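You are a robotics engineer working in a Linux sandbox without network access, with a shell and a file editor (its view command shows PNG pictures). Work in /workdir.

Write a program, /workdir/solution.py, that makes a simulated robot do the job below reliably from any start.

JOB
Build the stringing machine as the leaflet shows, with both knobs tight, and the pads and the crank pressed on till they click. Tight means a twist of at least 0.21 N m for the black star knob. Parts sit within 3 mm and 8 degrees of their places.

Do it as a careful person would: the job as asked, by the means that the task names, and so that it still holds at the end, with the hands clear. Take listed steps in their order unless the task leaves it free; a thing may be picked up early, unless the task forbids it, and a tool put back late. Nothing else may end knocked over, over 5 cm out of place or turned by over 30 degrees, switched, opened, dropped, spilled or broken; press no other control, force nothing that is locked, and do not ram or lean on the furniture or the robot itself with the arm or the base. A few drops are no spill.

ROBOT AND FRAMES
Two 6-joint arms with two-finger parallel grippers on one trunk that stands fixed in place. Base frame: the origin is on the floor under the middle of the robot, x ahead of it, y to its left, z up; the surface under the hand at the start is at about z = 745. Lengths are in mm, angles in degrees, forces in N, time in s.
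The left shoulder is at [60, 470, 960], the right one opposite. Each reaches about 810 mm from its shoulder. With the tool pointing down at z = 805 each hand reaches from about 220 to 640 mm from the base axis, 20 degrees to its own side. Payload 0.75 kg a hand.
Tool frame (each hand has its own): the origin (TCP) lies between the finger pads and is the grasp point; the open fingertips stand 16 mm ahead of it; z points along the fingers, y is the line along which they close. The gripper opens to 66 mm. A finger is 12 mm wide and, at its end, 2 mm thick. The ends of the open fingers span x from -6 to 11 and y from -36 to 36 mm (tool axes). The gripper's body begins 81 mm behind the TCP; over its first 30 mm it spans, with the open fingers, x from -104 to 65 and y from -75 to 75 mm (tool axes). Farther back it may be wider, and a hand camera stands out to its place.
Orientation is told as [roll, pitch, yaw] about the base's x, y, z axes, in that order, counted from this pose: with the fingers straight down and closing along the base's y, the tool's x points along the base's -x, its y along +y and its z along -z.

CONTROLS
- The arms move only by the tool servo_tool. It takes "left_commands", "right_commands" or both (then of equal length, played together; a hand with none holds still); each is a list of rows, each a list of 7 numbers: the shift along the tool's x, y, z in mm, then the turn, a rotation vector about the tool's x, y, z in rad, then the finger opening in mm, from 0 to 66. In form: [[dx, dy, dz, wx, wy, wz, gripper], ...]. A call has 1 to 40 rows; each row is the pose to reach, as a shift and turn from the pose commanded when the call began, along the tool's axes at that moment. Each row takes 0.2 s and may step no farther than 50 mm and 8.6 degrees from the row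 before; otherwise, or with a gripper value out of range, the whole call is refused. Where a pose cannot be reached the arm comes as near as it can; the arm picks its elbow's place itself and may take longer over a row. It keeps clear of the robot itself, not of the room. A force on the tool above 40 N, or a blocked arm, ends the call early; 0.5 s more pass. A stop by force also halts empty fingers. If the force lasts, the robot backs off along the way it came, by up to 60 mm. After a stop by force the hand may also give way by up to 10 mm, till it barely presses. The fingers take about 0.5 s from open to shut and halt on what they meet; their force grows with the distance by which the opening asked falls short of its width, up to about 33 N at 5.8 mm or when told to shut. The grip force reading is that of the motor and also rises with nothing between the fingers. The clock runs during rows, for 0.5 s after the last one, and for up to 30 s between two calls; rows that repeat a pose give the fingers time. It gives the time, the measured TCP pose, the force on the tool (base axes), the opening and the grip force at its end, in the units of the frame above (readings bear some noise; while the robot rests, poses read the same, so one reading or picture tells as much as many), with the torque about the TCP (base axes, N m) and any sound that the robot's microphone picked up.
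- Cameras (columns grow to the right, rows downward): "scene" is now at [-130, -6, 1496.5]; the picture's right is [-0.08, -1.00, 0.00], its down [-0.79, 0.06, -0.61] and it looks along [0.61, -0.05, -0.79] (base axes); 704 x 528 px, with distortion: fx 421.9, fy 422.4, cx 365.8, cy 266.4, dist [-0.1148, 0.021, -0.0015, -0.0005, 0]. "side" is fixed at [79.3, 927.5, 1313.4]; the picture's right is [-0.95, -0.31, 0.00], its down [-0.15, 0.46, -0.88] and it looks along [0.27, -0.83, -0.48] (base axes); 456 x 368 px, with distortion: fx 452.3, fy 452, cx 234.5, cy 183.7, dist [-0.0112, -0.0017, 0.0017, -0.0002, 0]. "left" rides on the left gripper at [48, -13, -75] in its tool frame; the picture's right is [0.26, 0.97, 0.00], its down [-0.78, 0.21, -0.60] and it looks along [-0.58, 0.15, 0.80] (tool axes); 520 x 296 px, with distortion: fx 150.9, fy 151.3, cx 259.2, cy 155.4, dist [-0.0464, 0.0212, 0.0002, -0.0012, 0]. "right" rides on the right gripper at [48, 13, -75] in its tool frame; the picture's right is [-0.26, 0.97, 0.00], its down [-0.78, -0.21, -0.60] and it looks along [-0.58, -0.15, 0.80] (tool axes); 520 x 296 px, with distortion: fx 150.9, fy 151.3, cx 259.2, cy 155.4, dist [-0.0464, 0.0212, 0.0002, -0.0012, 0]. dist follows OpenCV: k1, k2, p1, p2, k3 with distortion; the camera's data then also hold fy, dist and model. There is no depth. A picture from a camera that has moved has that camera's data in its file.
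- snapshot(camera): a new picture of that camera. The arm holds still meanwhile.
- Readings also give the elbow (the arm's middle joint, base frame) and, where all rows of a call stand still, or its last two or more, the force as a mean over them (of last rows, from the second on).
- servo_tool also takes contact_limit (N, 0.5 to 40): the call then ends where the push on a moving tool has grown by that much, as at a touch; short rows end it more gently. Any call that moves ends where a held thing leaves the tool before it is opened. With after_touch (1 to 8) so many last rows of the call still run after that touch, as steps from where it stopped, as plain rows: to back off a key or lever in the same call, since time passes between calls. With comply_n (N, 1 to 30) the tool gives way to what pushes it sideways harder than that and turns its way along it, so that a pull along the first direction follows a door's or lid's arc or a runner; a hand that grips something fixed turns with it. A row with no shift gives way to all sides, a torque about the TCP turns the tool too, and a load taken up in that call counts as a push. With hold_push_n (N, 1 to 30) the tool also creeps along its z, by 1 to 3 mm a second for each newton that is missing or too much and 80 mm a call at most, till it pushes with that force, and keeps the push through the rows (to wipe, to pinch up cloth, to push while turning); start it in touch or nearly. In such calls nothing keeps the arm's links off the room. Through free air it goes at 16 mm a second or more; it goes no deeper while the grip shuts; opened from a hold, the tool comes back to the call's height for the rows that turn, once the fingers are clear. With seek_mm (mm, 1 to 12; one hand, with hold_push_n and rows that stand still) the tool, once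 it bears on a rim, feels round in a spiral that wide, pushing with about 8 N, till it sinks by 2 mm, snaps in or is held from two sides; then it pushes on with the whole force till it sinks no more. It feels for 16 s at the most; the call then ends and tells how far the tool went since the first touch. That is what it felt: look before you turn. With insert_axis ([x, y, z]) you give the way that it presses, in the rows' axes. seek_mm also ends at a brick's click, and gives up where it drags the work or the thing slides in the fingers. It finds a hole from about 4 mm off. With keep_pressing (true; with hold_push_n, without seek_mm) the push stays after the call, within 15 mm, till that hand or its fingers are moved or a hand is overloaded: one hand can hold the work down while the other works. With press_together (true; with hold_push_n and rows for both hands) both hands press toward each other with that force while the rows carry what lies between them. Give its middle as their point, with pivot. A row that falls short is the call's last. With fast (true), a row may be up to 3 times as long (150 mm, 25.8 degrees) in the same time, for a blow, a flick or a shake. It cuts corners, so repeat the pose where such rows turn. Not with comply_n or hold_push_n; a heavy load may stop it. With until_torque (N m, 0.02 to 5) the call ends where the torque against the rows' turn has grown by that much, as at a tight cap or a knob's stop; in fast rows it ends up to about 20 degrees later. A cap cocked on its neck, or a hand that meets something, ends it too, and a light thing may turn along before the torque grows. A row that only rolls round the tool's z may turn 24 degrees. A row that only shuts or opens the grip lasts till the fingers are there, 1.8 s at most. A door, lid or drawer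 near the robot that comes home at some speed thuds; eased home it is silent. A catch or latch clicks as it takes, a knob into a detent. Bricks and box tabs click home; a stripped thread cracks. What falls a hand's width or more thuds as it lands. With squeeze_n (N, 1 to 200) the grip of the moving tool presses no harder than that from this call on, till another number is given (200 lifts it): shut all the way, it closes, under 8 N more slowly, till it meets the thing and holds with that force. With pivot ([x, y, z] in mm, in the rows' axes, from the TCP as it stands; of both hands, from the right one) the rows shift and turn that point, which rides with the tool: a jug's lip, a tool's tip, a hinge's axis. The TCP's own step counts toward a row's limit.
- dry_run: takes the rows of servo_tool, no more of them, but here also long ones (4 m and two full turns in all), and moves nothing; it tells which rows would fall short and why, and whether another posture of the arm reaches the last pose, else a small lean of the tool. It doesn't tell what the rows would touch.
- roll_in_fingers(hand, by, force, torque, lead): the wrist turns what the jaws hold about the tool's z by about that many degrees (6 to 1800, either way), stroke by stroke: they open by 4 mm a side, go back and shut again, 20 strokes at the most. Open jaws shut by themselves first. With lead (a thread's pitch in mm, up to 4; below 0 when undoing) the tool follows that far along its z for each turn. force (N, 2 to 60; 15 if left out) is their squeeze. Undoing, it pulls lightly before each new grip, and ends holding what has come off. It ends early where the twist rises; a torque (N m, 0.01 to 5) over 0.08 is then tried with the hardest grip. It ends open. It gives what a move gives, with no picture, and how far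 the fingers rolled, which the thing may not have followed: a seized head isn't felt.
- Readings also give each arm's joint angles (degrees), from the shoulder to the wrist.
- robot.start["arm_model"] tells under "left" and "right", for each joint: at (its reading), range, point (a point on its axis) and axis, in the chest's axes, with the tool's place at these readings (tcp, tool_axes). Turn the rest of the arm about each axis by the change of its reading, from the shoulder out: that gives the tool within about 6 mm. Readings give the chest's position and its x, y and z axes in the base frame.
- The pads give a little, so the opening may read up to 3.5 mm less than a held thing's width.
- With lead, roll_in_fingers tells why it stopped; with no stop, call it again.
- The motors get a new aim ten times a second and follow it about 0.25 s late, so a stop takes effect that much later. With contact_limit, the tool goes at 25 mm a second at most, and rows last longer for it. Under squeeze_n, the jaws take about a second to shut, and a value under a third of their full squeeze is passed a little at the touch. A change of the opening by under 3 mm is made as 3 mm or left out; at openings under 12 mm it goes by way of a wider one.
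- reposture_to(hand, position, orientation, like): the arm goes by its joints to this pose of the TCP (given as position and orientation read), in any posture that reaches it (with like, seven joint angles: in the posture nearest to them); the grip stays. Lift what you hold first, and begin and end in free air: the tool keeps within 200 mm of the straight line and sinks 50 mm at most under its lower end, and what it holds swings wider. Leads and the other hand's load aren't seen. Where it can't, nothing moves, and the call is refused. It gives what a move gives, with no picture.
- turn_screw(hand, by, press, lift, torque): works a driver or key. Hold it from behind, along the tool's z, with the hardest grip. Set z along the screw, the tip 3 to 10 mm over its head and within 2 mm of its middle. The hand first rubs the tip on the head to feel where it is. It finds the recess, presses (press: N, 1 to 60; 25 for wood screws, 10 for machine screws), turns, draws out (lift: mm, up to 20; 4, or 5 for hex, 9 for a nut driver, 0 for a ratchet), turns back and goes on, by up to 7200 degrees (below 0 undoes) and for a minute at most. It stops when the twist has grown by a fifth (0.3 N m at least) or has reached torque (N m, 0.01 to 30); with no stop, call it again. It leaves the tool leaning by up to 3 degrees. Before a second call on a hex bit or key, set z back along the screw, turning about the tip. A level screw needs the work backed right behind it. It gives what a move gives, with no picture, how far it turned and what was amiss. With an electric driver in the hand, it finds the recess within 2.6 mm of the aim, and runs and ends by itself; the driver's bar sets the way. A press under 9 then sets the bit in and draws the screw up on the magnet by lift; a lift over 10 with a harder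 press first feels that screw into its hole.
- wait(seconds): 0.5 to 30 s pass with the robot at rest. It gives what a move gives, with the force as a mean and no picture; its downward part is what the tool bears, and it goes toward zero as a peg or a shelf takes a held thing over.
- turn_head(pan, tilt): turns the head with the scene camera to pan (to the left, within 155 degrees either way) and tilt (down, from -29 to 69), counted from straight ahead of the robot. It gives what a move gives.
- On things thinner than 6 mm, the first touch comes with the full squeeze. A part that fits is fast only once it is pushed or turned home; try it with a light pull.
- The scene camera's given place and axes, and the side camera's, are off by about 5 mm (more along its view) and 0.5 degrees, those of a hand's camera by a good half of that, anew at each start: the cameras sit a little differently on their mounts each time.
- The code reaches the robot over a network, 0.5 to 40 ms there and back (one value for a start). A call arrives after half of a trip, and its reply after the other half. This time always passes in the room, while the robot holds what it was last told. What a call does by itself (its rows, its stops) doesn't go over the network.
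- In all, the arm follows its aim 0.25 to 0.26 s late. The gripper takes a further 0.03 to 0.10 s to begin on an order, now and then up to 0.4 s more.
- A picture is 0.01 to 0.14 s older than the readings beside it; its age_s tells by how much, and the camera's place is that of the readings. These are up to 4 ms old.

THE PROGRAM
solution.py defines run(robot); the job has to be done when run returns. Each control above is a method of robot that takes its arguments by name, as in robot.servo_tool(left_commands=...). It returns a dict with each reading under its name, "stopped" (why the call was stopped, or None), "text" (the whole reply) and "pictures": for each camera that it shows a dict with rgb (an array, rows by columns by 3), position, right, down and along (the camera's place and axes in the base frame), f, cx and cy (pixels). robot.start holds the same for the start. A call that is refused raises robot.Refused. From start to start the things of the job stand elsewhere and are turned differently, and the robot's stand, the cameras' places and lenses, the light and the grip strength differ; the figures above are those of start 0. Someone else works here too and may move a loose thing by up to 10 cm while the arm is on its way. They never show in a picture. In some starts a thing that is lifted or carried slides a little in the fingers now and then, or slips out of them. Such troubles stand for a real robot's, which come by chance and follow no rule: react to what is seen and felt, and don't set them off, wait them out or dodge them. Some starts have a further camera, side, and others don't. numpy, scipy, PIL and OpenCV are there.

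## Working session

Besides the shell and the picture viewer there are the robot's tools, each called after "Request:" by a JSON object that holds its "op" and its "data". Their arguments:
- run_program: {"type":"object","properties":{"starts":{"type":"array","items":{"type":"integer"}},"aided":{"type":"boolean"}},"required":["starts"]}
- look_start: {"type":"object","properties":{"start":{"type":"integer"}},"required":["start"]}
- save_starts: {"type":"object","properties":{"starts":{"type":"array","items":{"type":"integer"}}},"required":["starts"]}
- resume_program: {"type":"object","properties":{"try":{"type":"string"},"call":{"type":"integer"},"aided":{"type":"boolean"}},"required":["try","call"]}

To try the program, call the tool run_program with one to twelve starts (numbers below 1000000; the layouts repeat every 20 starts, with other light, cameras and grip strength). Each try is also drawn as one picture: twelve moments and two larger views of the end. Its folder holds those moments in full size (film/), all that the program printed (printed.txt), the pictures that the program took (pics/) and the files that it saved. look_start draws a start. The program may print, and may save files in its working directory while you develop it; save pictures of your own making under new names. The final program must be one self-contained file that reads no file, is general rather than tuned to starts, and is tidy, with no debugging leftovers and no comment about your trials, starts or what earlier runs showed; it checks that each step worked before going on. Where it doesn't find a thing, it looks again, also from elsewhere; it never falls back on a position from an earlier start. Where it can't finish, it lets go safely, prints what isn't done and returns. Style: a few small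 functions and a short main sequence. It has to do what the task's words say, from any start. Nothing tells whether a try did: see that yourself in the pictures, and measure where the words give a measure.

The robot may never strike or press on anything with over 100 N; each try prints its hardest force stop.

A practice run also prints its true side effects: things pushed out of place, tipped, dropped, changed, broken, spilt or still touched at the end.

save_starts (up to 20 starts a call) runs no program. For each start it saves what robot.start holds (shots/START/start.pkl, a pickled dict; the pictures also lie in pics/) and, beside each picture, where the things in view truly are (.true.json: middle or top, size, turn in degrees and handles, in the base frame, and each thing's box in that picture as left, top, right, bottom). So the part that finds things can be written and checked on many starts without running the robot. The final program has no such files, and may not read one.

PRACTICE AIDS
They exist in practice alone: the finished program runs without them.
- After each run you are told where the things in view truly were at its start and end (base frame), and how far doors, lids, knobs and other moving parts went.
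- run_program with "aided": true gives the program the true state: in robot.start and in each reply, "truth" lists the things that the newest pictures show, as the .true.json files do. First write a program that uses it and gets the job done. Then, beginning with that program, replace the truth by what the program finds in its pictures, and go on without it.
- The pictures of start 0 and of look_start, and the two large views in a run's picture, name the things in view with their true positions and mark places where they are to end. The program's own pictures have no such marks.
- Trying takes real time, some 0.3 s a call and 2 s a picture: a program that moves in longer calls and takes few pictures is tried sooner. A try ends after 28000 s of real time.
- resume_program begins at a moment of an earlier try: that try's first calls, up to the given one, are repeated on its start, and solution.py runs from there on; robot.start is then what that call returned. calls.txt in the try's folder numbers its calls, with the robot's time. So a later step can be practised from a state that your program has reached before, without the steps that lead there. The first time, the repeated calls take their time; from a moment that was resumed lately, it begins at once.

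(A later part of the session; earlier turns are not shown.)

Request:
{"op": "run_program", "data": {"starts": [201,204,206,211,216,218,200,202,203,205,207,208]}}

```text
start 201: the program ran to its end; ended at 4142 s after 1527 calls; force stops 0; side effects: none; picture: runs/058_start201/film.png
truly, at the start (base frame, mm): white bearing ring middle [271.0, 392.0, 758.0], turned -53.0 degrees; turntable bar middle [339.0, 0.0, 786.0], turned 106.0 degrees; yellow lock pin middle [313.0, 297.0, 775.0], turned 96.0 degrees; black tower middle [435.0, 438.0, 773.0], turned 83.0 degrees; support fork middle [638.0, 312.0, 763.0], turned -84.0 degrees; black tower middle [421.0, -476.0, 776.0], turned -59.0 degrees; support fork middle [597.0, -343.0, 765.0], turned -100.0 degrees; toothed wheel middle [320.0, -325.0, 759.0], turned 44.0 degrees; green string drum middle [435.0, -320.0, 771.0], turned 89.0 degrees; black star knob middle [464.0, 329.0, 765.0], turned 161.0 degrees; red side pad middle [370.0, 296.0, 764.0], turned -42.0 degrees; red side pad middle [309.0, 215.0, 755.0], turned 140.0 degrees; black star knob middle [451.0, -393.0, 765.0], turned 89.0 degrees; red side pad middle [278.0, -507.0, 754.0], turned -39.0 degrees; red side pad middle [311.0, -422.0, 764.0], turned -17.0 degrees; winding crank middle [370.0, -424.0, 774.0], turned -91.0 degrees
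truly, at the end (base frame, mm): white bearing ring middle [486.0, 25.0, 785.0], turned 63.0 degrees; turntable bar middle [486.0, 25.0, 832.0], turned 89.0 degrees; yellow lock pin middle [486.0, -35.0, 804.0], turned -76.0 degrees; black tower middle [489.0, 175.0, 827.0], turned 179.0 degrees; support fork middle [489.0, 166.0, 861.0], turned -91.0 degrees; black tower middle [482.0, -125.0, 827.0], turned 178.0 degrees; support fork middle [482.0, -116.0, 861.0], turned 89.0 degrees; toothed wheel middle [320.0, -325.0, 759.0], turned 44.0 degrees; green string drum middle [435.0, -320.0, 771.0], turned 89.0 degrees; black star knob middle [490.0, 175.0, 871.0], turned 122.0 degrees; red side pad middle [558.0, 132.0, 870.0], turned -23.0 degrees; red side pad middle [553.0, -85.0, 870.0], turned -54.0 degrees; black star knob middle [483.0, -125.0, 871.0], turned -56.0 degrees; red side pad middle [430.0, -50.0, 789.0], turned -83.0 degrees; red side pad middle [413.0, -82.0, 870.0], turned -101.0 degrees; winding crank middle [370.0, -424.0, 774.0], turned -91.0 degrees
trying again: the pad isn't seen in its place
trying again: the fingers didn't get down to the pad
trying again: the pad is no longer where it was
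trying again: the left arm has no clear way
trying again: the left arm has no clear way
trying again: the left arm has no clear way
trying again: the left arm has no clear way
trying again: the left arm has no clear way
trying again: the left arm has no clear way
trying again: the left arm has no clear way
trying again: the left arm has no clear way
trying again: the left arm has no clear way
trying again: the left arm has no clear way
trying again: the left arm has no clear way
trying again: the left arm has no clear way
trying again: the left arm has no clear way
not done: pad, wheel, drum, crank

start 204: the program ran to its end; ended at 2887 s after 1082 calls; force stops 0; side effects: none; picture: runs/058_start204/film.png
truly, at the start (base frame, mm): white bearing ring middle [370.0, 141.0, 757.0], turned -6.0 degrees; turntable bar middle [442.0, -166.0, 786.0], turned 75.0 degrees; yellow lock pin middle [500.0, 289.0, 775.0], turned 88.0 degrees; black tower middle [569.0, 318.0, 776.0], turned 107.0 degrees; support fork middle [656.0, 195.0, 765.0], turned 178.0 degrees; black tower middle [523.0, -568.0, 776.0], turned 86.0 degrees; support fork middle [683.0, -527.0, 765.0], turned -120.0 degrees; toothed wheel middle [427.0, -423.0, 759.0], turned 86.0 degrees; green string drum middle [522.0, -428.0, 771.0], turned 86.0 degrees; black star knob middle [458.0, 220.0, 765.0], turned 0.0 degrees; red side pad middle [383.0, 302.0, 764.0], turned 16.0 degrees; red side pad middle [415.0, 220.0, 764.0], turned 57.0 degrees; black star knob middle [484.0, -507.0, 765.0], turned 27.0 degrees; red side pad middle [387.0, -513.0, 764.0], turned -89.0 degrees; red side pad middle [391.0, -473.0, 764.0], turned -14.0 degrees; winding crank middle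 [440.0, -590.0, 762.0], turned 101.0 degrees
truly, at the end (base frame, mm): white bearing ring middle [587.0, -75.0, 785.0], turned -32.0 degrees; turntable bar middle [587.0, -75.0, 832.0], turned 90.0 degrees; yellow lock pin middle [587.0, -135.0, 804.0], turned 150.0 degrees; black tower middle [587.0, 75.0, 827.0], turned -180.0 degrees; support fork middle [587.0, 66.0, 861.0], turned -90.0 degrees; black tower middle [588.0, -225.0, 827.0], turned 90.0 degrees; support fork middle [587.0, -216.0, 861.0], turned 90.0 degrees; toothed wheel middle [586.0, -312.0, 829.0], turned 102.0 degrees; green string drum middle [586.0, -312.0, 851.0], turned 100.0 degrees; black star knob middle [586.0, 75.0, 871.0], turned 61.0 degrees; red side pad middle [657.0, 33.0, 870.0], turned 114.0 degrees; red side pad middle [517.0, 32.0, 870.0], turned 137.0 degrees; black star knob middle [588.0, -225.0, 871.0], turned 62.0 degrees; red side pad middle [517.0, -182.0, 870.0], turned -92.0 degrees; red side pad middle [657.0, -183.0, 870.0], turned -143.0 degrees; winding crank middle [586.0, -336.0, 889.0], turned -90.0 degrees
the stringing machine is built

start 206: the program ran to its end; ended at 2867 s after 1053 calls; force stops 0; side effects: none; picture: runs/058_start206/film.png
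truly, at the start (base frame, mm): white bearing ring middle [294.0, 328.0, 759.0], turned -114.0 degrees; turntable bar middle [289.0, 34.0, 786.0], turned -87.0 degrees; yellow lock pin middle [391.0, 220.0, 766.0], turned -124.0 degrees; black tower middle [459.0, 419.0, 776.0], turned -94.0 degrees; support fork middle [587.0, 309.0, 765.0], turned 18.0 degrees; black tower middle [384.0, -423.0, 776.0], turned 11.0 degrees; support fork middle [576.0, -409.0, 765.0], turned 75.0 degrees; toothed wheel middle [347.0, -321.0, 759.0], turned 88.0 degrees; green string drum middle [442.0, -324.0, 771.0], turned 88.0 degrees; black star knob middle [425.0, 336.0, 765.0], turned 14.0 degrees; red side pad middle [296.0, 442.0, 754.0], turned -172.0 degrees; red side pad middle [326.0, 235.0, 764.0], turned 128.0 degrees; black star knob middle [453.0, -382.0, 765.0], turned -147.0 degrees; red side pad middle [305.0, -388.0, 764.0], turned 75.0 degrees; red side pad middle [252.0, -470.0, 754.0], turned -95.0 degrees; winding crank middle [314.0, -484.0, 761.0], turned -94.0 degrees
truly, at the end (base frame, mm): white bearing ring middle [486.0, 25.0, 785.0], turned -14.0 degrees; turntable bar middle [487.0, 26.0, 832.0], turned -91.0 degrees; yellow lock pin middle [487.0, -35.0, 804.0], turned -76.0 degrees; black tower middle [488.0, 175.0, 827.0], turned -90.0 degrees; support fork middle [488.0, 166.0, 861.0], turned -90.0 degrees; black tower middle [485.0, -124.0, 827.0], turned -91.0 degrees; support fork middle [485.0, -116.0, 861.0], turned 89.0 degrees; toothed wheel middle [486.0, -212.0, 829.0], turned 100.0 degrees; green string drum middle [486.0, -212.0, 851.0], turned 102.0 degrees; black star knob middle [488.0, 176.0, 871.0], turned 0.0 degrees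; red side pad middle [557.0, 133.0, 870.0], turned -16.0 degrees; red side pad middle [417.0, 134.0, 870.0], turned 63.0 degrees; black star knob middle [486.0, -124.0, 871.0], turned -178.0 degrees; red side pad middle [555.0, -83.0, 870.0], turned -57.0 degrees; red side pad middle [415.0, -82.0, 870.0], turned 135.0 degrees; winding crank middle [486.0, -236.0, 889.0], turned -90.0 degrees
trying again: the bar slipped out of the left hand
the stringing machine is built

start 211: the program ran to its end; ended at 3379 s after 1263 calls; force stops 0; side effects: none; picture: runs/058_start211/film.png
truly, at the start (base frame, mm): white bearing ring middle [485.0, 331.0, 760.0], turned 151.0 degrees; turntable bar middle [381.0, 66.0, 786.0], turned -105.0 degrees; yellow lock pin middle [375.0, 353.0, 775.0], turned 135.0 degrees; black tower middle [448.0, 415.0, 776.0], turned -3.0 degrees; support fork middle [673.0, 414.0, 765.0], turned 120.0 degrees; black tower middle [491.0, -428.0, 776.0], turned 86.0 degrees; support fork middle [653.0, -374.0, 765.0], turned 64.0 degrees; toothed wheel middle [407.0, -308.0, 759.0], turned 84.0 degrees; green string drum middle [490.0, -289.0, 771.0], turned 86.0 degrees; black star knob middle [391.0, 274.0, 757.0], turned -92.0 degrees; red side pad middle [516.0, 426.0, 764.0], turned -162.0 degrees; red side pad middle [334.0, 443.0, 764.0], turned -30.0 degrees; black star knob middle [490.0, -360.0, 765.0], turned 86.0 degrees; red side pad middle [356.0, -421.0, 764.0], turned 86.0 degrees; red side pad middle [310.0, -279.0, 754.0], turned 83.0 degrees; winding crank middle [421.0, -390.0, 774.0], turned -94.0 degrees
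truly, at the end (base frame, mm): white bearing ring middle [536.0, 75.0, 785.0], turned -121.0 degrees; turntable bar middle [537.0, 75.0, 832.0], turned -90.0 degrees; yellow lock pin middle [537.0, 16.0, 804.0], turned -88.0 degrees; black tower middle [537.0, 226.0, 827.0], turned 0.0 degrees; support fork middle [537.0, 217.0, 861.0], turned -90.0 degrees; black tower middle [537.0, -75.0, 827.0], turned -180.0 degrees; support fork middle [537.0, -66.0, 861.0], turned 90.0 degrees; toothed wheel middle [536.0, -162.0, 829.0], turned -136.0 degrees; green string drum middle [536.0, -162.0, 851.0], turned 82.0 degrees; black star knob middle [537.0, 225.0, 871.0], turned -115.0 degrees; red side pad middle [467.0, 184.0, 870.0], turned 171.0 degrees; red side pad middle [607.0, 183.0, 870.0], turned -136.0 degrees; black star knob middle [536.0, -75.0, 871.0], turned 1.0 degrees; red side pad middle [467.0, -32.0, 870.0], turned 50.0 degrees; red side pad middle [607.0, -33.0, 870.0], turned -74.0 degrees; winding crank middle [536.0, -186.0, 889.0], turned -90.0 degrees
trying again: the knob slipped out of the left hand
trying again: the knob is no longer where it was
the stringing machine is built

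start 216: the program ran to its end; ended at 2899 s after 1141 calls; force stops 3, the hardest at 40 N; side effects: none; picture: runs/058_start216/film.png
truly, at the start (base frame, mm): white bearing ring middle [358.0, 191.0, 760.0], turned 46.0 degrees; turntable bar middle [246.0, -67.0, 786.0], turned -94.0 degrees; yellow lock pin middle [238.0, 234.0, 775.0], turned -86.0 degrees; black tower middle [247.0, 289.0, 776.0], turned 20.0 degrees; support fork middle [524.0, 262.0, 765.0], turned 118.0 degrees; black tower middle [417.0, -509.0, 776.0], turned 88.0 degrees; support fork middle [557.0, -522.0, 765.0], turned -50.0 degrees; toothed wheel middle [316.0, -367.0, 759.0], turned 88.0 degrees; green string drum middle [411.0, -370.0, 771.0], turned 88.0 degrees; black star knob middle [367.0, 265.0, 765.0], turned -112.0 degrees; red side pad middle [472.0, 404.0, 755.0], turned -111.0 degrees; red side pad middle [335.0, 334.0, 764.0], turned -75.0 degrees; black star knob middle [414.0, -441.0, 765.0], turned 88.0 degrees; red side pad middle [353.0, -311.0, 754.0], turned 178.0 degrees; red side pad middle [261.0, -564.0, 754.0], turned -7.0 degrees; winding crank middle [330.0, -485.0, 764.0], turned 84.0 degrees
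truly, at the end (base frame, mm): white bearing ring middle [437.0, -25.0, 785.0], turned -117.0 degrees; turntable bar middle [437.0, -24.0, 832.0], turned -90.0 degrees; yellow lock pin middle [437.0, -85.0, 804.0], turned 121.0 degrees; black tower middle [437.0, 126.0, 827.0], turned 90.0 degrees; support fork middle [437.0, 117.0, 861.0], turned -90.0 degrees; black tower middle [437.0, -174.0, 827.0], turned 0.0 degrees; support fork middle [437.0, -165.0, 861.0], turned 90.0 degrees; toothed wheel middle [436.0, -262.0, 829.0], turned 95.0 degrees; green string drum middle [436.0, -262.0, 851.0], turned 95.0 degrees; black star knob middle [437.0, 126.0, 871.0], turned -175.0 degrees; red side pad middle [507.0, 83.0, 870.0], turned -103.0 degrees; red side pad middle [367.0, 83.0, 870.0], turned 123.0 degrees; black star knob middle [436.0, -174.0, 871.0], turned 64.0 degrees; red side pad middle [507.0, -133.0, 870.0], turned 119.0 degrees; red side pad middle [367.0, -132.0, 870.0], turned -167.0 degrees; winding crank middle [436.0, -287.0, 889.0], turned -90.0 degrees
trying again: the bar has shifted too far in the hand
trying again: the bar slipped out of the left hand
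the stringing machine is built

start 218: the program ran to its end; ended at 3076 s after 1133 calls; force stops 0; side effects: none; picture: runs/058_start218/film.png
truly, at the start (base frame, mm): white bearing ring middle [463.0, 257.0, 760.0], turned 92.0 degrees; turntable bar middle [347.0, -5.0, 786.0], turned 78.0 degrees; yellow lock pin middle [487.0, 315.0, 775.0], turned -158.0 degrees; black tower middle [290.0, 237.0, 773.0], turned -43.0 degrees; support fork middle [661.0, 390.0, 761.0], turned -137.0 degrees; black tower middle [440.0, -474.0, 776.0], turned 169.0 degrees; support fork middle [541.0, -445.0, 765.0], turned -9.0 degrees; toothed wheel middle [338.0, -365.0, 759.0], turned 174.0 degrees; green string drum middle [414.0, -348.0, 771.0], turned 96.0 degrees; black star knob middle [475.0, 376.0, 765.0], turned -21.0 degrees; red side pad middle [402.0, 369.0, 764.0], turned -73.0 degrees; red side pad middle [365.0, 297.0, 764.0], turned 160.0 degrees; black star knob middle [430.0, -398.0, 765.0], turned 177.0 degrees; red side pad middle [305.0, -502.0, 764.0], turned 96.0 degrees; red side pad middle [273.0, -295.0, 755.0], turned -26.0 degrees; winding crank middle [364.0, -459.0, 774.0], turned -84.0 degrees
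truly, at the end (base frame, mm): white bearing ring middle [487.0, 25.0, 785.0], turned 24.0 degrees; turntable bar middle [487.0, 26.0, 832.0], turned 90.0 degrees; yellow lock pin middle [486.0, -35.0, 804.0], turned 135.0 degrees; black tower middle [487.0, 175.0, 827.0], turned 90.0 degrees; support fork middle [487.0, 167.0, 861.0], turned -90.0 degrees; black tower middle [486.0, -124.0, 827.0], turned 90.0 degrees; support fork middle [486.0, -116.0, 861.0], turned 90.0 degrees; toothed wheel middle [486.0, -212.0, 829.0], turned -165.0 degrees; green string drum middle [486.0, -212.0, 851.0], turned 112.0 degrees; black star knob middle [487.0, 176.0, 871.0], turned -57.0 degrees; red side pad middle [557.0, 133.0, 870.0], turned -162.0 degrees; red side pad middle [417.0, 134.0, 870.0], turned -149.0 degrees; black star knob middle [486.0, -124.0, 871.0], turned 121.0 degrees; red side pad middle [416.0, -82.0, 870.0], turned 36.0 degrees; red side pad middle [556.0, -82.0, 870.0], turned 177.0 degrees; winding crank middle [486.0, -236.0, 889.0], turned -90.0 degrees
trying again: the fingers closed to 0 mm on the wheel
the stringing machine is built

start 200: the program ran to its end; ended at 2557 s after 953 calls; force stops 0; side effects: none; picture: runs/058_start200/film.png
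truly, at the start (base frame, mm): white bearing ring middle [398.0, 371.0, 760.0], turned -71.0 degrees; turntable bar middle [269.0, -31.0, 786.0], turned 95.0 degrees; yellow lock pin middle [268.0, 383.0, 775.0], turned 95.0 degrees; black tower middle [405.0, 284.0, 776.0], turned 18.0 degrees; support fork middle [558.0, 400.0, 765.0], turned 74.0 degrees; black tower middle [396.0, -413.0, 776.0], turned 90.0 degrees; support fork middle [564.0, -386.0, 765.0], turned -140.0 degrees; toothed wheel middle [276.0, -266.0, 759.0], turned 161.0 degrees; green string drum middle [386.0, -274.0, 771.0], turned 90.0 degrees; black star knob middle [230.0, 297.0, 759.0], turned 100.0 degrees; red side pad middle [303.0, 334.0, 764.0], turned 141.0 degrees; red side pad middle [357.0, 455.0, 764.0], turned 106.0 degrees; black star knob middle [391.0, -345.0, 765.0], turned 90.0 degrees; red side pad middle [383.0, -464.0, 755.0], turned -12.0 degrees; red side pad middle [264.0, -373.0, 764.0], turned -9.0 degrees; winding crank middle [324.0, -379.0, 774.0], turned -90.0 degrees
truly, at the end (base frame, mm): white bearing ring middle [437.0, 75.0, 785.0], turned -97.0 degrees; turntable bar middle [437.0, 76.0, 832.0], turned 90.0 degrees; yellow lock pin middle [437.0, 15.0, 804.0], turned -150.0 degrees; black tower middle [436.0, 225.0, 827.0], turned 0.0 degrees; support fork middle [436.0, 216.0, 861.0], turned -90.0 degrees; black tower middle [437.0, -75.0, 827.0], turned 0.0 degrees; support fork middle [437.0, -65.0, 861.0], turned 90.0 degrees; toothed wheel middle [436.0, -162.0, 829.0], turned 156.0 degrees; green string drum middle [435.0, -162.0, 851.0], turned 93.0 degrees; black star knob middle [436.0, 226.0, 871.0], turned -117.0 degrees; red side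 pad middle [367.0, 183.0, 870.0], turned 149.0 degrees; red side pad middle [507.0, 183.0, 870.0], turned 107.0 degrees; black star knob middle [438.0, -74.0, 871.0], turned -175.0 degrees; red side pad middle [367.0, -32.0, 870.0], turned -24.0 degrees; red side pad middle [507.0, -32.0, 870.0], turned -59.0 degrees; winding crank middle [436.0, -186.0, 889.0], turned -90.0 degrees
the stringing machine is built

start 202: the program ran to its end; ended at 2982 s after 1063 calls; force stops 0; side effects: none; picture: runs/058_start202/film.png
truly, at the start (base frame, mm): white bearing ring middle [380.0, 423.0, 760.0], turned 2.0 degrees; turntable bar middle [311.0, -78.0, 786.0], turned -81.0 degrees; yellow lock pin middle [484.0, 374.0, 775.0], turned 153.0 degrees; black tower middle [297.0, 444.0, 773.0], turned -31.0 degrees; support fork middle [600.0, 345.0, 765.0], turned 80.0 degrees; black tower middle [482.0, -454.0, 776.0], turned -58.0 degrees; support fork middle [591.0, -459.0, 765.0], turned 177.0 degrees; toothed wheel middle [355.0, -313.0, 759.0], turned 88.0 degrees; green string drum middle [431.0, -311.0, 771.0], turned 91.0 degrees; black star knob middle [294.0, 293.0, 765.0], turned 140.0 degrees; red side pad middle [467.0, 323.0, 764.0], turned 30.0 degrees; red side pad middle [382.0, 336.0, 764.0], turned -53.0 degrees; black star knob middle [438.0, -382.0, 765.0], turned 91.0 degrees; red side pad middle [285.0, -304.0, 764.0], turned 8.0 degrees; red side pad middle [289.0, -514.0, 754.0], turned -2.0 degrees; winding crank middle [358.0, -483.0, 762.0], turned 78.0 degrees
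truly, at the end (base frame, mm): white bearing ring middle [487.0, 25.0, 785.0], turned 131.0 degrees; turntable bar middle [487.0, 25.0, 832.0], turned -91.0 degrees; yellow lock pin middle [486.0, -35.0, 804.0], turned -89.0 degrees; black tower middle [488.0, 175.0, 827.0], turned 90.0 degrees; support fork middle [488.0, 167.0, 861.0], turned -91.0 degrees; black tower middle [486.0, -125.0, 827.0], turned 180.0 degrees; support fork middle [486.0, -116.0, 861.0], turned 90.0 degrees; toothed wheel middle [485.0, -212.0, 829.0], turned 92.0 degrees; green string drum middle [486.0, -212.0, 851.0], turned 106.0 degrees; black star knob middle [488.0, 175.0, 871.0], turned 121.0 degrees; red side pad middle [417.0, 134.0, 870.0], turned 24.0 degrees; red side pad middle [557.0, 133.0, 870.0], turned -161.0 degrees; black star knob middle [485.0, -125.0, 871.0], turned -58.0 degrees; red side pad middle [556.0, -84.0, 870.0], turned 138.0 degrees; red side pad middle [416.0, -83.0, 870.0], turned 149.0 degrees; winding crank middle [486.0, -236.0, 889.0], turned -90.0 degrees
trying again: the fingers closed to 0 mm on the pad
the stringing machine is built

start 203: the program ran to its end; ended at 2696 s after 1012 calls; force stops 0; side effects: none; picture: runs/058_start203/film.png
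truly, at the start (base frame, mm): white bearing ring middle [425.0, 370.0, 760.0], turned 93.0 degrees; turntable bar middle [320.0, 58.0, 786.0], turned -111.0 degrees; yellow lock pin middle [340.0, 396.0, 775.0], turned 66.0 degrees; black tower middle [391.0, 434.0, 776.0], turned 115.0 degrees; support fork middle [570.0, 453.0, 765.0], turned 15.0 degrees; black tower middle [446.0, -363.0, 776.0], turned 90.0 degrees; support fork middle [610.0, -361.0, 765.0], turned -131.0 degrees; toothed wheel middle [340.0, -252.0, 759.0], turned 41.0 degrees; green string drum middle [436.0, -224.0, 771.0], turned 90.0 degrees; black star knob middle [280.0, 476.0, 765.0], turned 12.0 degrees; red side pad middle [281.0, 354.0, 764.0], turned -11.0 degrees; red side pad middle [324.0, 467.0, 764.0], turned -7.0 degrees; black star knob middle [441.0, -295.0, 765.0], turned 90.0 degrees; red side pad middle [313.0, -335.0, 764.0], turned -158.0 degrees; red side pad middle [397.0, -413.0, 755.0], turned 85.0 degrees; winding crank middle [526.0, -230.0, 764.0], turned 25.0 degrees
truly, at the end (base frame, mm): white bearing ring middle [487.0, 125.0, 785.0], turned 84.0 degrees; turntable bar middle [487.0, 125.0, 832.0], turned -90.0 degrees; yellow lock pin middle [486.0, 65.0, 804.0], turned 95.0 degrees; black tower middle [486.0, 275.0, 827.0], turned 90.0 degrees; support fork middle [486.0, 266.0, 861.0], turned -90.0 degrees; black tower middle [487.0, -25.0, 827.0], turned 0.0 degrees; support fork middle [487.0, -17.0, 861.0], turned 90.0 degrees; toothed wheel middle [485.0, -112.0, 829.0], turned -62.0 degrees; green string drum middle [486.0, -112.0, 851.0], turned -127.0 degrees; black star knob middle [486.0, 275.0, 871.0], turned -57.0 degrees; red side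 pad middle [416.0, 232.0, 870.0], turned 47.0 degrees; red side pad middle [556.0, 233.0, 870.0], turned 67.0 degrees; black star knob middle [487.0, -25.0, 871.0], turned 5.0 degrees; red side pad middle [557.0, 16.0, 870.0], turned -42.0 degrees; red side pad middle [417.0, 17.0, 870.0], turned 48.0 degrees; winding crank middle [486.0, -137.0, 889.0], turned -90.0 degrees
the stringing machine is built

start 205: the program ran to its end; ended at 2666 s after 973 calls; force stops 0; side effects: none; picture: runs/058_start205/film.png
truly, at the start (base frame, mm): white bearing ring middle [425.0, 144.0, 760.0], turned -97.0 degrees; turntable bar middle [279.0, -162.0, 786.0], turned -77.0 degrees; yellow lock pin middle [298.0, 225.0, 775.0], turned 64.0 degrees; black tower middle [380.0, 343.0, 773.0], turned 95.0 degrees; support fork middle [567.0, 290.0, 765.0], turned 79.0 degrees; black tower middle [399.0, -560.0, 776.0], turned 86.0 degrees; support fork middle [526.0, -590.0, 765.0], turned 121.0 degrees; toothed wheel middle [291.0, -420.0, 759.0], turned -58.0 degrees; green string drum middle [399.0, -420.0, 771.0], turned 86.0 degrees; black star knob middle [254.0, 135.0, 765.0], turned -110.0 degrees; red side pad middle [313.0, 139.0, 764.0], turned 57.0 degrees; red side pad middle [352.0, 235.0, 764.0], turned 111.0 degrees; black star knob middle [399.0, -491.0, 765.0], turned 86.0 degrees; red side pad middle [238.0, -577.0, 764.0], turned 117.0 degrees; red side pad middle [240.0, -508.0, 764.0], turned 176.0 degrees; winding crank middle [331.0, -583.0, 764.0], turned -20.0 degrees
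truly, at the end (base frame, mm): white bearing ring middle [437.0, -75.0, 785.0], turned -61.0 degrees; turntable bar middle [437.0, -74.0, 832.0], turned -90.0 degrees; yellow lock pin middle [437.0, -135.0, 804.0], turned -75.0 degrees; black tower middle [438.0, 75.0, 827.0], turned -90.0 degrees; support fork middle [438.0, 67.0, 861.0], turned -90.0 degrees; black tower middle [436.0, -224.0, 827.0], turned 0.0 degrees; support fork middle [436.0, -216.0, 861.0], turned 90.0 degrees; toothed wheel middle [435.0, -312.0, 829.0], turned -28.0 degrees; green string drum middle [436.0, -312.0, 851.0], turned 104.0 degrees; black star knob middle [438.0, 76.0, 871.0], turned -59.0 degrees; red side pad middle [368.0, 33.0, 870.0], turned 3.0 degrees; red side pad middle [508.0, 34.0, 870.0], turned 160.0 degrees; black star knob middle [436.0, -224.0, 871.0], turned 1.0 degrees; red side pad middle [366.0, -182.0, 870.0], turned 4.0 degrees; red side pad middle [506.0, -182.0, 870.0], turned 117.0 degrees; winding crank middle [436.0, -336.0, 889.0], turned -90.0 degrees
trying again: the fingers closed to 0 mm on the wheel
the stringing machine is built

start 207: the program ran to its end; ended at 2782 s after 1213 calls; force stops 0; side effects: none; picture: runs/058_start207/film.png
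truly, at the start (base frame, mm): white bearing ring middle [439.0, 310.0, 760.0], turned 90.0 degrees; turntable bar middle [330.0, -8.0, 786.0], turned 95.0 degrees; yellow lock pin middle [410.0, 391.0, 775.0], turned -59.0 degrees; black tower middle [404.0, 490.0, 773.0], turned -44.0 degrees; support fork middle [565.0, 354.0, 765.0], turned -87.0 degrees; black tower middle [325.0, -393.0, 776.0], turned 176.0 degrees; support fork middle [588.0, -346.0, 765.0], turned 105.0 degrees; toothed wheel middle [337.0, -264.0, 759.0], turned 91.0 degrees; green string drum middle [432.0, -263.0, 771.0], turned 91.0 degrees; black star knob middle [286.0, 388.0, 765.0], turned 131.0 degrees; red side pad middle [377.0, 351.0, 764.0], turned 18.0 degrees; red side pad middle [346.0, 421.0, 764.0], turned 87.0 degrees; black star knob middle [458.0, -426.0, 765.0], turned -153.0 degrees; red side pad middle [253.0, -330.0, 754.0], turned -98.0 degrees; red side pad middle [249.0, -307.0, 754.0], turned 94.0 degrees; winding crank middle [392.0, -342.0, 764.0], turned -162.0 degrees
truly, at the end (base frame, mm): white bearing ring middle [486.0, 75.0, 785.0], turned -78.0 degrees; turntable bar middle [487.0, 76.0, 832.0], turned 90.0 degrees; yellow lock pin middle [487.0, 15.0, 804.0], turned 45.0 degrees; black tower middle [486.0, 226.0, 827.0], turned -90.0 degrees; support fork middle [486.0, 217.0, 861.0], turned -90.0 degrees; black tower middle [487.0, -75.0, 827.0], turned 90.0 degrees; support fork middle [487.0, -66.0, 861.0], turned 90.0 degrees; toothed wheel middle [486.0, -162.0, 829.0], turned 89.0 degrees; green string drum middle [487.0, -162.0, 851.0], turned 90.0 degrees; black star knob middle [487.0, 226.0, 871.0], turned 122.0 degrees; red side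 pad middle [416.0, 184.0, 870.0], turned 61.0 degrees; red side pad middle [556.0, 184.0, 870.0], turned -43.0 degrees; black star knob middle [486.0, -74.0, 871.0], turned -177.0 degrees; red side pad middle [417.0, -32.0, 870.0], turned -5.0 degrees; red side pad middle [557.0, -33.0, 870.0], turned -33.0 degrees; winding crank middle [486.0, -186.0, 889.0], turned -89.0 degrees
the stringing machine is built

start 208: the program ran to its end; ended at 2818 s after 1041 calls; force stops 0; side effects: none; picture: runs/058_start208/film.png
truly, at the start (base frame, mm): white bearing ring middle [240.0, 342.0, 760.0], turned 173.0 degrees; turntable bar middle [268.0, -10.0, 786.0], turned -89.0 degrees; yellow lock pin middle [355.0, 286.0, 766.0], turned -125.0 degrees; black tower middle [389.0, 466.0, 776.0], turned 3.0 degrees; support fork middle [609.0, 403.0, 760.0], turned 149.0 degrees; black tower middle [389.0, -398.0, 776.0], turned 89.0 degrees; support fork middle [521.0, -298.0, 765.0], turned 94.0 degrees; toothed wheel middle [287.0, -257.0, 759.0], turned 89.0 degrees; green string drum middle [382.0, -259.0, 771.0], turned 89.0 degrees; black star knob middle [224.0, 427.0, 756.0], turned -140.0 degrees; red side pad middle [371.0, 382.0, 764.0], turned -158.0 degrees; red side pad middle [338.0, 381.0, 764.0], turned -97.0 degrees; black star knob middle [386.0, -330.0, 765.0], turned 89.0 degrees; red side pad middle [229.0, -280.0, 764.0], turned -165.0 degrees; red side pad middle [206.0, -429.0, 754.0], turned 114.0 degrees; winding crank middle [324.0, -326.0, 764.0], turned 9.0 degrees
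truly, at the end (base frame, mm): white bearing ring middle [437.0, 75.0, 785.0], turned -61.0 degrees; turntable bar middle [437.0, 75.0, 832.0], turned -90.0 degrees; yellow lock pin middle [436.0, 15.0, 804.0], turned -91.0 degrees; black tower middle [438.0, 225.0, 827.0], turned 0.0 degrees; support fork middle [438.0, 216.0, 861.0], turned -90.0 degrees; black tower middle [437.0, -75.0, 827.0], turned 0.0 degrees; support fork middle [437.0, -65.0, 861.0], turned 90.0 degrees; toothed wheel middle [437.0, -162.0, 829.0], turned 60.0 degrees; green string drum middle [436.0, -163.0, 851.0], turned 106.0 degrees; black star knob middle [437.0, 225.0, 871.0], turned -117.0 degrees; red side pad middle [508.0, 183.0, 870.0], turned -94.0 degrees; red side pad middle [368.0, 183.0, 870.0], turned 11.0 degrees; black star knob middle [436.0, -75.0, 871.0], turned 123.0 degrees; red side pad middle [507.0, -32.0, 870.0], turned 88.0 degrees; red side pad middle [367.0, -33.0, 870.0], turned 14.0 degrees; winding crank middle [436.0, -187.0, 889.0], turned -90.0 degrees
trying again: the bar slipped out of the left hand
trying again: the wheel slipped out of the right hand
the stringing machine is built
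```

View /workdir/runs/058_start201/film.png

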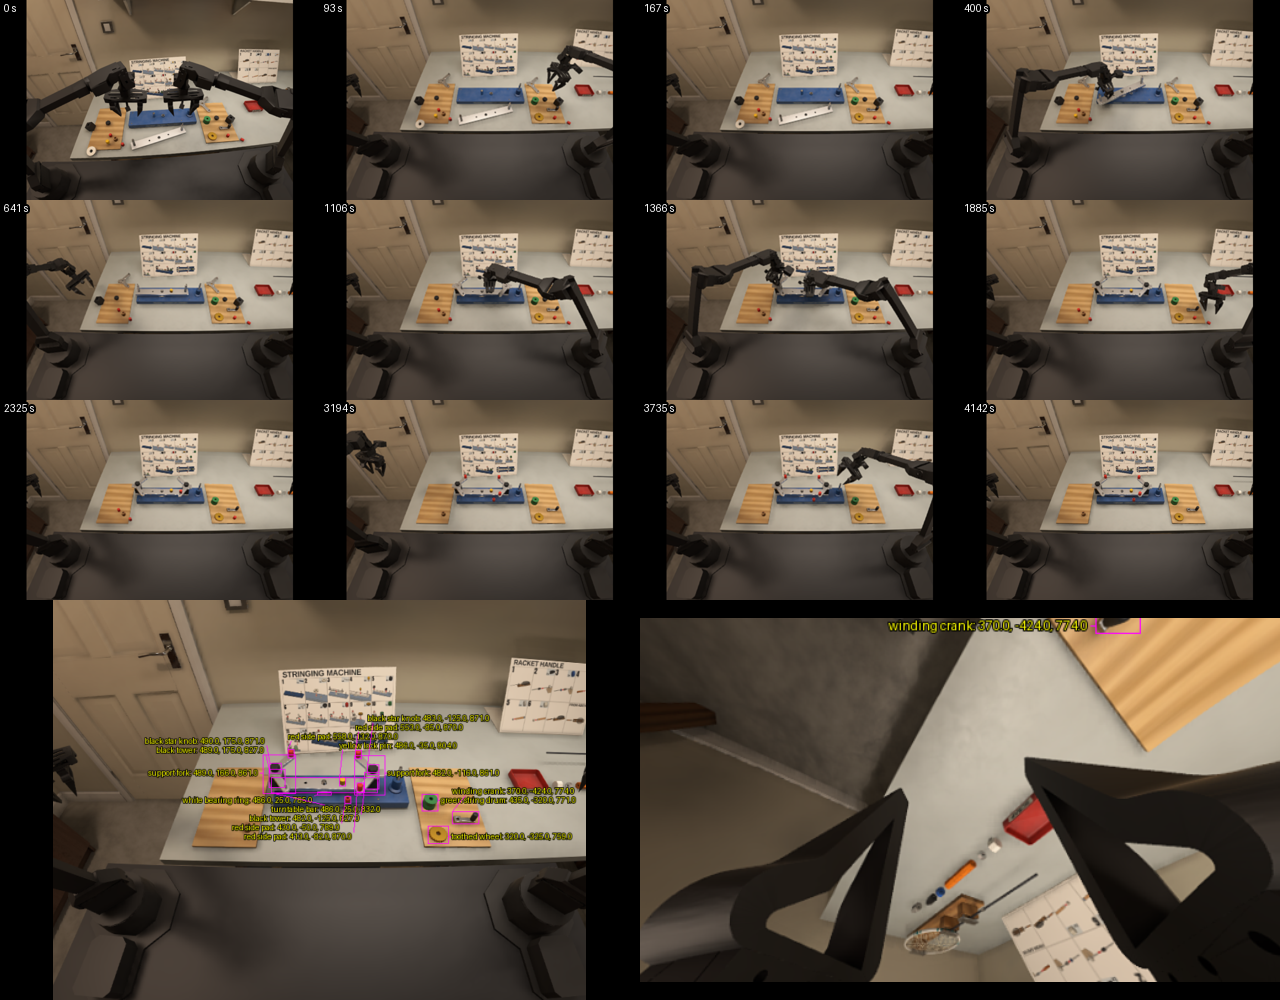

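```bash
cd /workdir && cat src/g_world.py && ls runs/058_start201/pics | tail -150 | tr '\n' ' '
```

```text
# ---------------------------------------------------------------- the workplace and moves through it


class World:
    """The arms, the fixed things, and the parts as far as they have been seen."""

    def __init__(self, robot):
        self.robot, self.arms = robot, [Arm(robot, "left"), Arm(robot, "right")]
        self.base, self.boards, self.furniture, self.loose, self.built = None, [], [], [], []
        self.other_hand, self.last_seen, self.tried = [], None, []
        self.arms[0].other, self.arms[1].other = self.arms[::-1]

    def things(self, without=()):
        return [b for b in (self.base, *self.boards, *self.loose, *self.built) if b not in without]

    def nearer_arm(self, spot):
        return min(self.arms, key=lambda arm: np.linalg.norm(spot - shoulder(arm.side)))

    def lacking(self, kind):
        return kind.count - sum(part.kind is kind for part in self.loose + self.built)

    def missing(self):
        return [kind for kind in KINDS.values() if self.lacking(kind) and len(kind.grips.poses)]

    def ground(self, points):
        """The height of the table, the board, the base or the bar under each point."""
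        heights = np.full(len(points), TABLE)
        for body in (*self.boards, self.base, *(part for part in self.built if part.shape is BAR)):
            slab, local = body.shape.hulls[0], carry(inverse(body.pose), points)
            heights[((local > slab.min(0)) & (local < slab.max(0)))[:, :2].all(1)] = body.pose[2, 3] + slab[:, 2].max()
        return heights

    def room(self, bodies, without=(), within=25.0):
        """The least gap between the bodies and everything else."""
        lowest = min(carry(body.pose, body.shape.corners)[:, 2].min() for body in bodies)
        return clearance(bodies, self.things(without) + self.furniture + self.other_hand, min(within, lowest - TABLE))

    def moving_with(self, arm, tool):
        return hand_at(tool, arm.opening) + ([Body(arm.held.shape, tool @ arm.in_hand)] if arm.held else [])

    def raised(self, arm, joints, by):
        """The joint angles with the wrist swung up about the shoulder, but not in over it."""
        reach, height = wrist_place(joints)
        inward = reach - np.sqrt(max(reach ** 2 + height ** 2 - (height + by) ** 2, min(reach, 220) ** 2))
        tool, _, points = chain(arm.side, joints)
        step = (joints_for(arm.side, shifted(tool, Z * by - inward * unit((points[4] - points[0]) * (1 - Z)))) - joints)[1:3]
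        lifted = joints + np.r_[0, step, 0, -step.sum() * np.cos(joints[3]), 0]
        return np.clip(lifted, JOINT_RANGE[0] + 7 * DEG, JOINT_RANGE[1] - 7 * DEG)

    def route_room(self, arm, corners, enough):
        least = enough
        for a, b in zip(corners, corners[1:]):
            count = int(abs(b - a).sum() / (5 * DEG)) + 2
            for k in range(1, count):
                least = self.room(self.moving_with(arm, arm.tool(a + (b - a) * k / count)), (), least)
        return least

    def travel(self, arm, goal):
        """Takes the arm to the joint angles in goal by the lowest route that keeps clear."""
        if not arm.other.pressing:
            self.park(arm.other)
        if arm.adrift:
            arm.jump_to(arm.joints)
        if arm.overtaxed(arm.tool()) and np.linalg.norm((arm.tool(goal) - arm.tool())[:2, 3]) > 30:
            arm.draw_in()
        ends = [self.room(self.moving_with(arm, arm.tool(joints)), (), 28) for joints in (arm.joints, goal)]
        best = None
        for height in (0, 930, 980, 1040, 1100, 1170):
            corners = [self.raised(arm, joints, height - arm.tool(joints)[2, 3])
                       for joints in (arm.joints, goal) if arm.tool(joints)[2, 3] < height] + [goal]
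            room = self.route_room(arm, [arm.joints, *corners], min(ends))
            if best is None or room > best[0] + 1:
                best = room, corners
            if room >= min(ends) - 1:
                break
        if best[0] < min(ends[0] - 2, 3):
            raise Setback(f"the {arm.name} arm has no clear way")
        if not arm.follow(best[1], 0.7 if arm.held else 1.0):
            raise Setback(f"the {arm.name} arm was stopped on its way")
        if abs(arm.joints - goal).max() > 2.5 * DEG:
            arm.jump_to(goal)

    def park(self, arm):
        if abs(arm.joints - parked(arm.side)).max() > 10 * DEG:
            if arm.adrift:
                arm.jump_to(arm.joints)
            arm.follow([self.raised(arm, arm.joints, max(0.0, 1010 - arm.tool()[2, 3])), parked(arm.side)], 0.7 if arm.held else 1.0)

    def look_at(self, arm, spot, distance=170, earlier=(), wanted=None, without=()):
        """Takes a hand picture of the spot, along the wanted sight or from another side than the earlier views."""
        others = [unit(spot - view.pose[:3, 3]) for view in earlier]
        choices = []
        for out, aside, roll, far in itertools.product(range(-30, 61, 15), (-36, -18, 0, 18, 36), range(-150, 151, 50), (0, 50)):
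            tool = looking(arm, spot, hand_axes(arm, spot, out, aside, roll), distance + far)
            joints = in_reach(arm, tool)
            if joints is not None:
                eye = carry(tool, camera_mount(arm.side)[:3, 3])
                sight = unit(spot - eye)
                cost = abs(joints - arm.joints).max() * 0.3 + far / 60 + 4 * max(0, 0.8 + sight[2])
                cost += sum(12 * max(0, sight @ other - 0.78) for other in others)
                choices.append((cost + (0 if wanted is None else 12 * (1 - sight @ wanted)), joints, tool, eye))
        screens = [b for b in self.things(without) + self.furniture + self.other_hand
                   if b.shape.distance(carry(inverse(b.pose), [spot]), 12) >= 12]
        for _, joints, tool, eye in sorted(choices, key=lambda choice: choice[0]):
            blocked = any(b.shape.hides(carry(inverse(b.pose), eye), carry(inverse(b.pose), [spot]), 4)[0] for b in screens)
            if not blocked and self.room(self.moving_with(arm, tool)) > 18 and arm.may_go(tool):
                self.travel(arm, joints)
                return arm.look()
        raise Setback(f"the {arm.name} hand can't look at {spot.round()}")

    def look_round(self, part, sights=(None, None)):
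        """Close pictures of a part from several sides."""
        arm, views = self.nearer_arm(part.middle()), []
        arm.opening = OPEN
        for wanted in sights:
            with contextlib.suppress(Setback):
                views.append(self.look_at(arm, part.middle(), 150 + min(part.shape.radius, 80), views, wanted, [part]))
        return views

    def measure(self, views, without=(), held=()):
        """Sets the views and the built parts right by each other."""
        for view in views:
            view.sure = sureness(0.7, 0.15)
            view.blockers += self.other_hand
        fit(views, self.things([*self.loose, *without]), [*self.loose, *without, *held], (4, 2.5, 1.5))

    def correction(self, arm):
        """Takes a hand picture. Gives the step from where the machine is to where the arm has to aim for it."""
        view = arm.look()
        self.measure([view])
        return view.guess @ inverse(view.pose)

    def staleness(self, tool):
        """A cost for poses like those that were tried already in this step."""
        return 3 * sum(np.linalg.norm(gap_between(tool, tried) * np.repeat([1, 40], 3)) < 20 for tried in self.tried) ** 2

    def check_base(self):
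        """Looks whether the machine has been shifted, and follows it if so."""
        views, tries, others, machine = [], [], self.loose + self.built, [self.base, *self.built]
        for arm in self.arms:
            arm.opening = OPEN
            with contextlib.suppress(Setback):
                views.append(self.look_at(arm, carry(self.base.pose, (50 - 130 * arm.side, 0, DECK + 10)), 230, wanted=-Z))
        for x, y, turn in itertools.product((-15, 0, 15), range(-24, 25, 12), range(-6, 7, 3)):
            trial = Body(BASE, self.base.pose @ flat(x, y, 0, turn * DEG), sureness([8, 8, 0.05], [0.05, 0.05, 3]))
            fit(views, [trial], others, (8, 5, 3, 2, 1.5), still=True)
            tries.append((np.divide(*agreement(views, [trial], others)), trial.pose))
        step = max(tries, key=lambda t: t[0])[1] @ inverse(self.base.pose)
        moved = [Body(body.shape, step @ body.pose) for body in machine]
        before, after = (np.divide(*agreement(views, bodies, self.loose)) for bodies in (machine, moved))
        if after > max(0.4, 1.15 * before) and abs(carry(moved[0].pose - self.base.pose, BASE.corners)).max() > 2.5:
            for body in machine:
                body.pose = step @ body.pose

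    def cover(self, spots, views=()):
        """Adds hand pictures to the views till each spot has been seen twice from near by."""
        views = list(views)
        for arm in self.arms:
            open_spots = spots[(spots[:, 1] - self.base.pose[1, 3] + 40) * arm.side > 0]
            while True:
                open_spots = open_spots[sum((view.shows(open_spots) for view in views), np.zeros(len(open_spots))) < 2]
                if not len(open_spots):
                    break
                near = np.linalg.norm(open_spots[:, None] - open_spots, axis=2) < 90
                best = np.argmax(near.sum(1) - np.linalg.norm(open_spots - arm.tool()[:3, 3], axis=1) / 100)
                with contextlib.suppress(Setback):
                    views.append(self.look_at(arm, open_spots[best], 250, wanted=-Z))
                open_spots = np.delete(open_spots, best, 0)
        return views

    def scene(self, pan=0):
        """A picture from the head with the arms out of the way, set right by the base and the boards."""
        self.robot.turn_head(pan=pan, tilt=52)
        view = View(self.robot.snapshot(camera="scene")["pictures"]["scene"])
        if self.base:
            view.sure, view.blockers = sureness(5, 0.5), self.furniture[:1]
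            fit([view], [self.base, *self.boards], (), (5, 3, 2, 1.5))
        return view

    def get_bearings(self):
        """Finds the base and the boards and calibrates both arms. Gives the pictures taken."""
        for arm in self.arms:
            arm.jump_to(parked(arm.side))
        for pan in (0, 15, -15, 30, -30):
            view = self.scene(pan)
            self.base = find_base(view)
            if self.base:
                break
        else:
            raise Setback("the machine's base is not to be seen")
        self.boards = find_boards(view, self.base)
        views = []
        for arm in self.arms:
            taken = []
            for turn, enough in ((0, 0.65), (25, 0.6), (-25, 0.5)):
                taken += calibration_views(arm, self.base, turn)
                self.park(arm)
                if calibrate(arm, taken, self.base, self.boards) > enough:
                    break
            else:
                raise Setback(f"the {arm.name} camera's pictures don't fit the base")
            views += taken
        for board in self.boards:
            board.sure = None
        foot = (self.arms[0].errors[6:9] + self.arms[1].errors[6:9]) / 2
        self.furniture = [Body(PLATE, pose(foot)), Body(LEAFLET, self.base.pose)]
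        return views


def table_spots(world, deck=False, spacing=50):
    """Spots over the boards, the table round them and, if asked, the machine's deck, where parts may lie."""
    spots = carry(world.base.pose, [(x, y, 15) for x in range(-440, 580, spacing) for y in range(-270, 200, spacing)
                                    if x < -165 or x > 275 or y < (150 if deck else -70)])
    return spots[spots[:, 0] > world.furniture[0].pose[0, 3] + 205]
474_left.json 474_left.png 476_left.json 476_left.png 486_left.json 486_left.png 557_left.json 557_left.png 559_left.json 559_left.png 563_right.json 563_right.png 565_right.json 565_right.png 575_right.json 575_right.png 583_right.json 583_right.png 589_right.json 589_right.png 599_right.json 599_right.png 601_right.json 601_right.png 614_right.json 614_right.png 691_right.json 691_right.png 693_right.json 693_right.png 695_right.json 695_right.png 697_right.json 697_right.png 700_right.json 700_right.png 704_right.json 704_right.png 706_right.json 706_right.png 745_right.json 745_right.png 751_right.json 751_right.png 758_right.json 758_right.png 762_right.json 762_right.png 764_right.json 764_right.png 777_right.json 777_right.png 786_right.json 786_right.png 792_right.json 792_right.png 800_right.json 800_right.png 808_right.json 808_right.png 817_right.json 817_right.png 824_right.json 824_right.png 831_right.json 831_right.png 843_right.json 843_right.png 854_right.json 854_right.png 862_right.json 862_right.png 872_right.json 872_right.png 880_right.json 880_right.png 904_right.json 904_right.png 906_right.json 906_right.png 911_left.json 911_left.png 915_right.json 915_right.png 919_left.json 919_left.png 921_left.json 921_left.png 926_right.json 926_right.png 928_right.json 928_right.png 933_left.json 933_left.png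 935_left.json 935_left.png 937_left.json 937_left.png 939_left.json 939_left.png 942_right.json 942_right.png 944_right.json 944_right.png 946_right.json 946_right.png 948_right.json 948_right.png 951_left.json 951_left.png 953_left.json 953_left.png 955_left.json 955_left.png 958_left.json 958_left.png 962_right.json 962_right.png 964_right.json 964_right.png 966_right.json 966_right.png 968_right.json 968_right.png 970_right.json 970_right.png 973_right.json 973_right.png 975_right.json 975_right.png 977_right.json 977_right.png 980_right.json 980_right.png 983_left.json 983_left.png 985_left.json 985_left.png 987_left.json 987_left.png 989_left.json 989_left.png 991_left.json 991_left.png 993_left.json 993_left.png 995_left.json 995_left.png 998_left.json 998_left.png 
```

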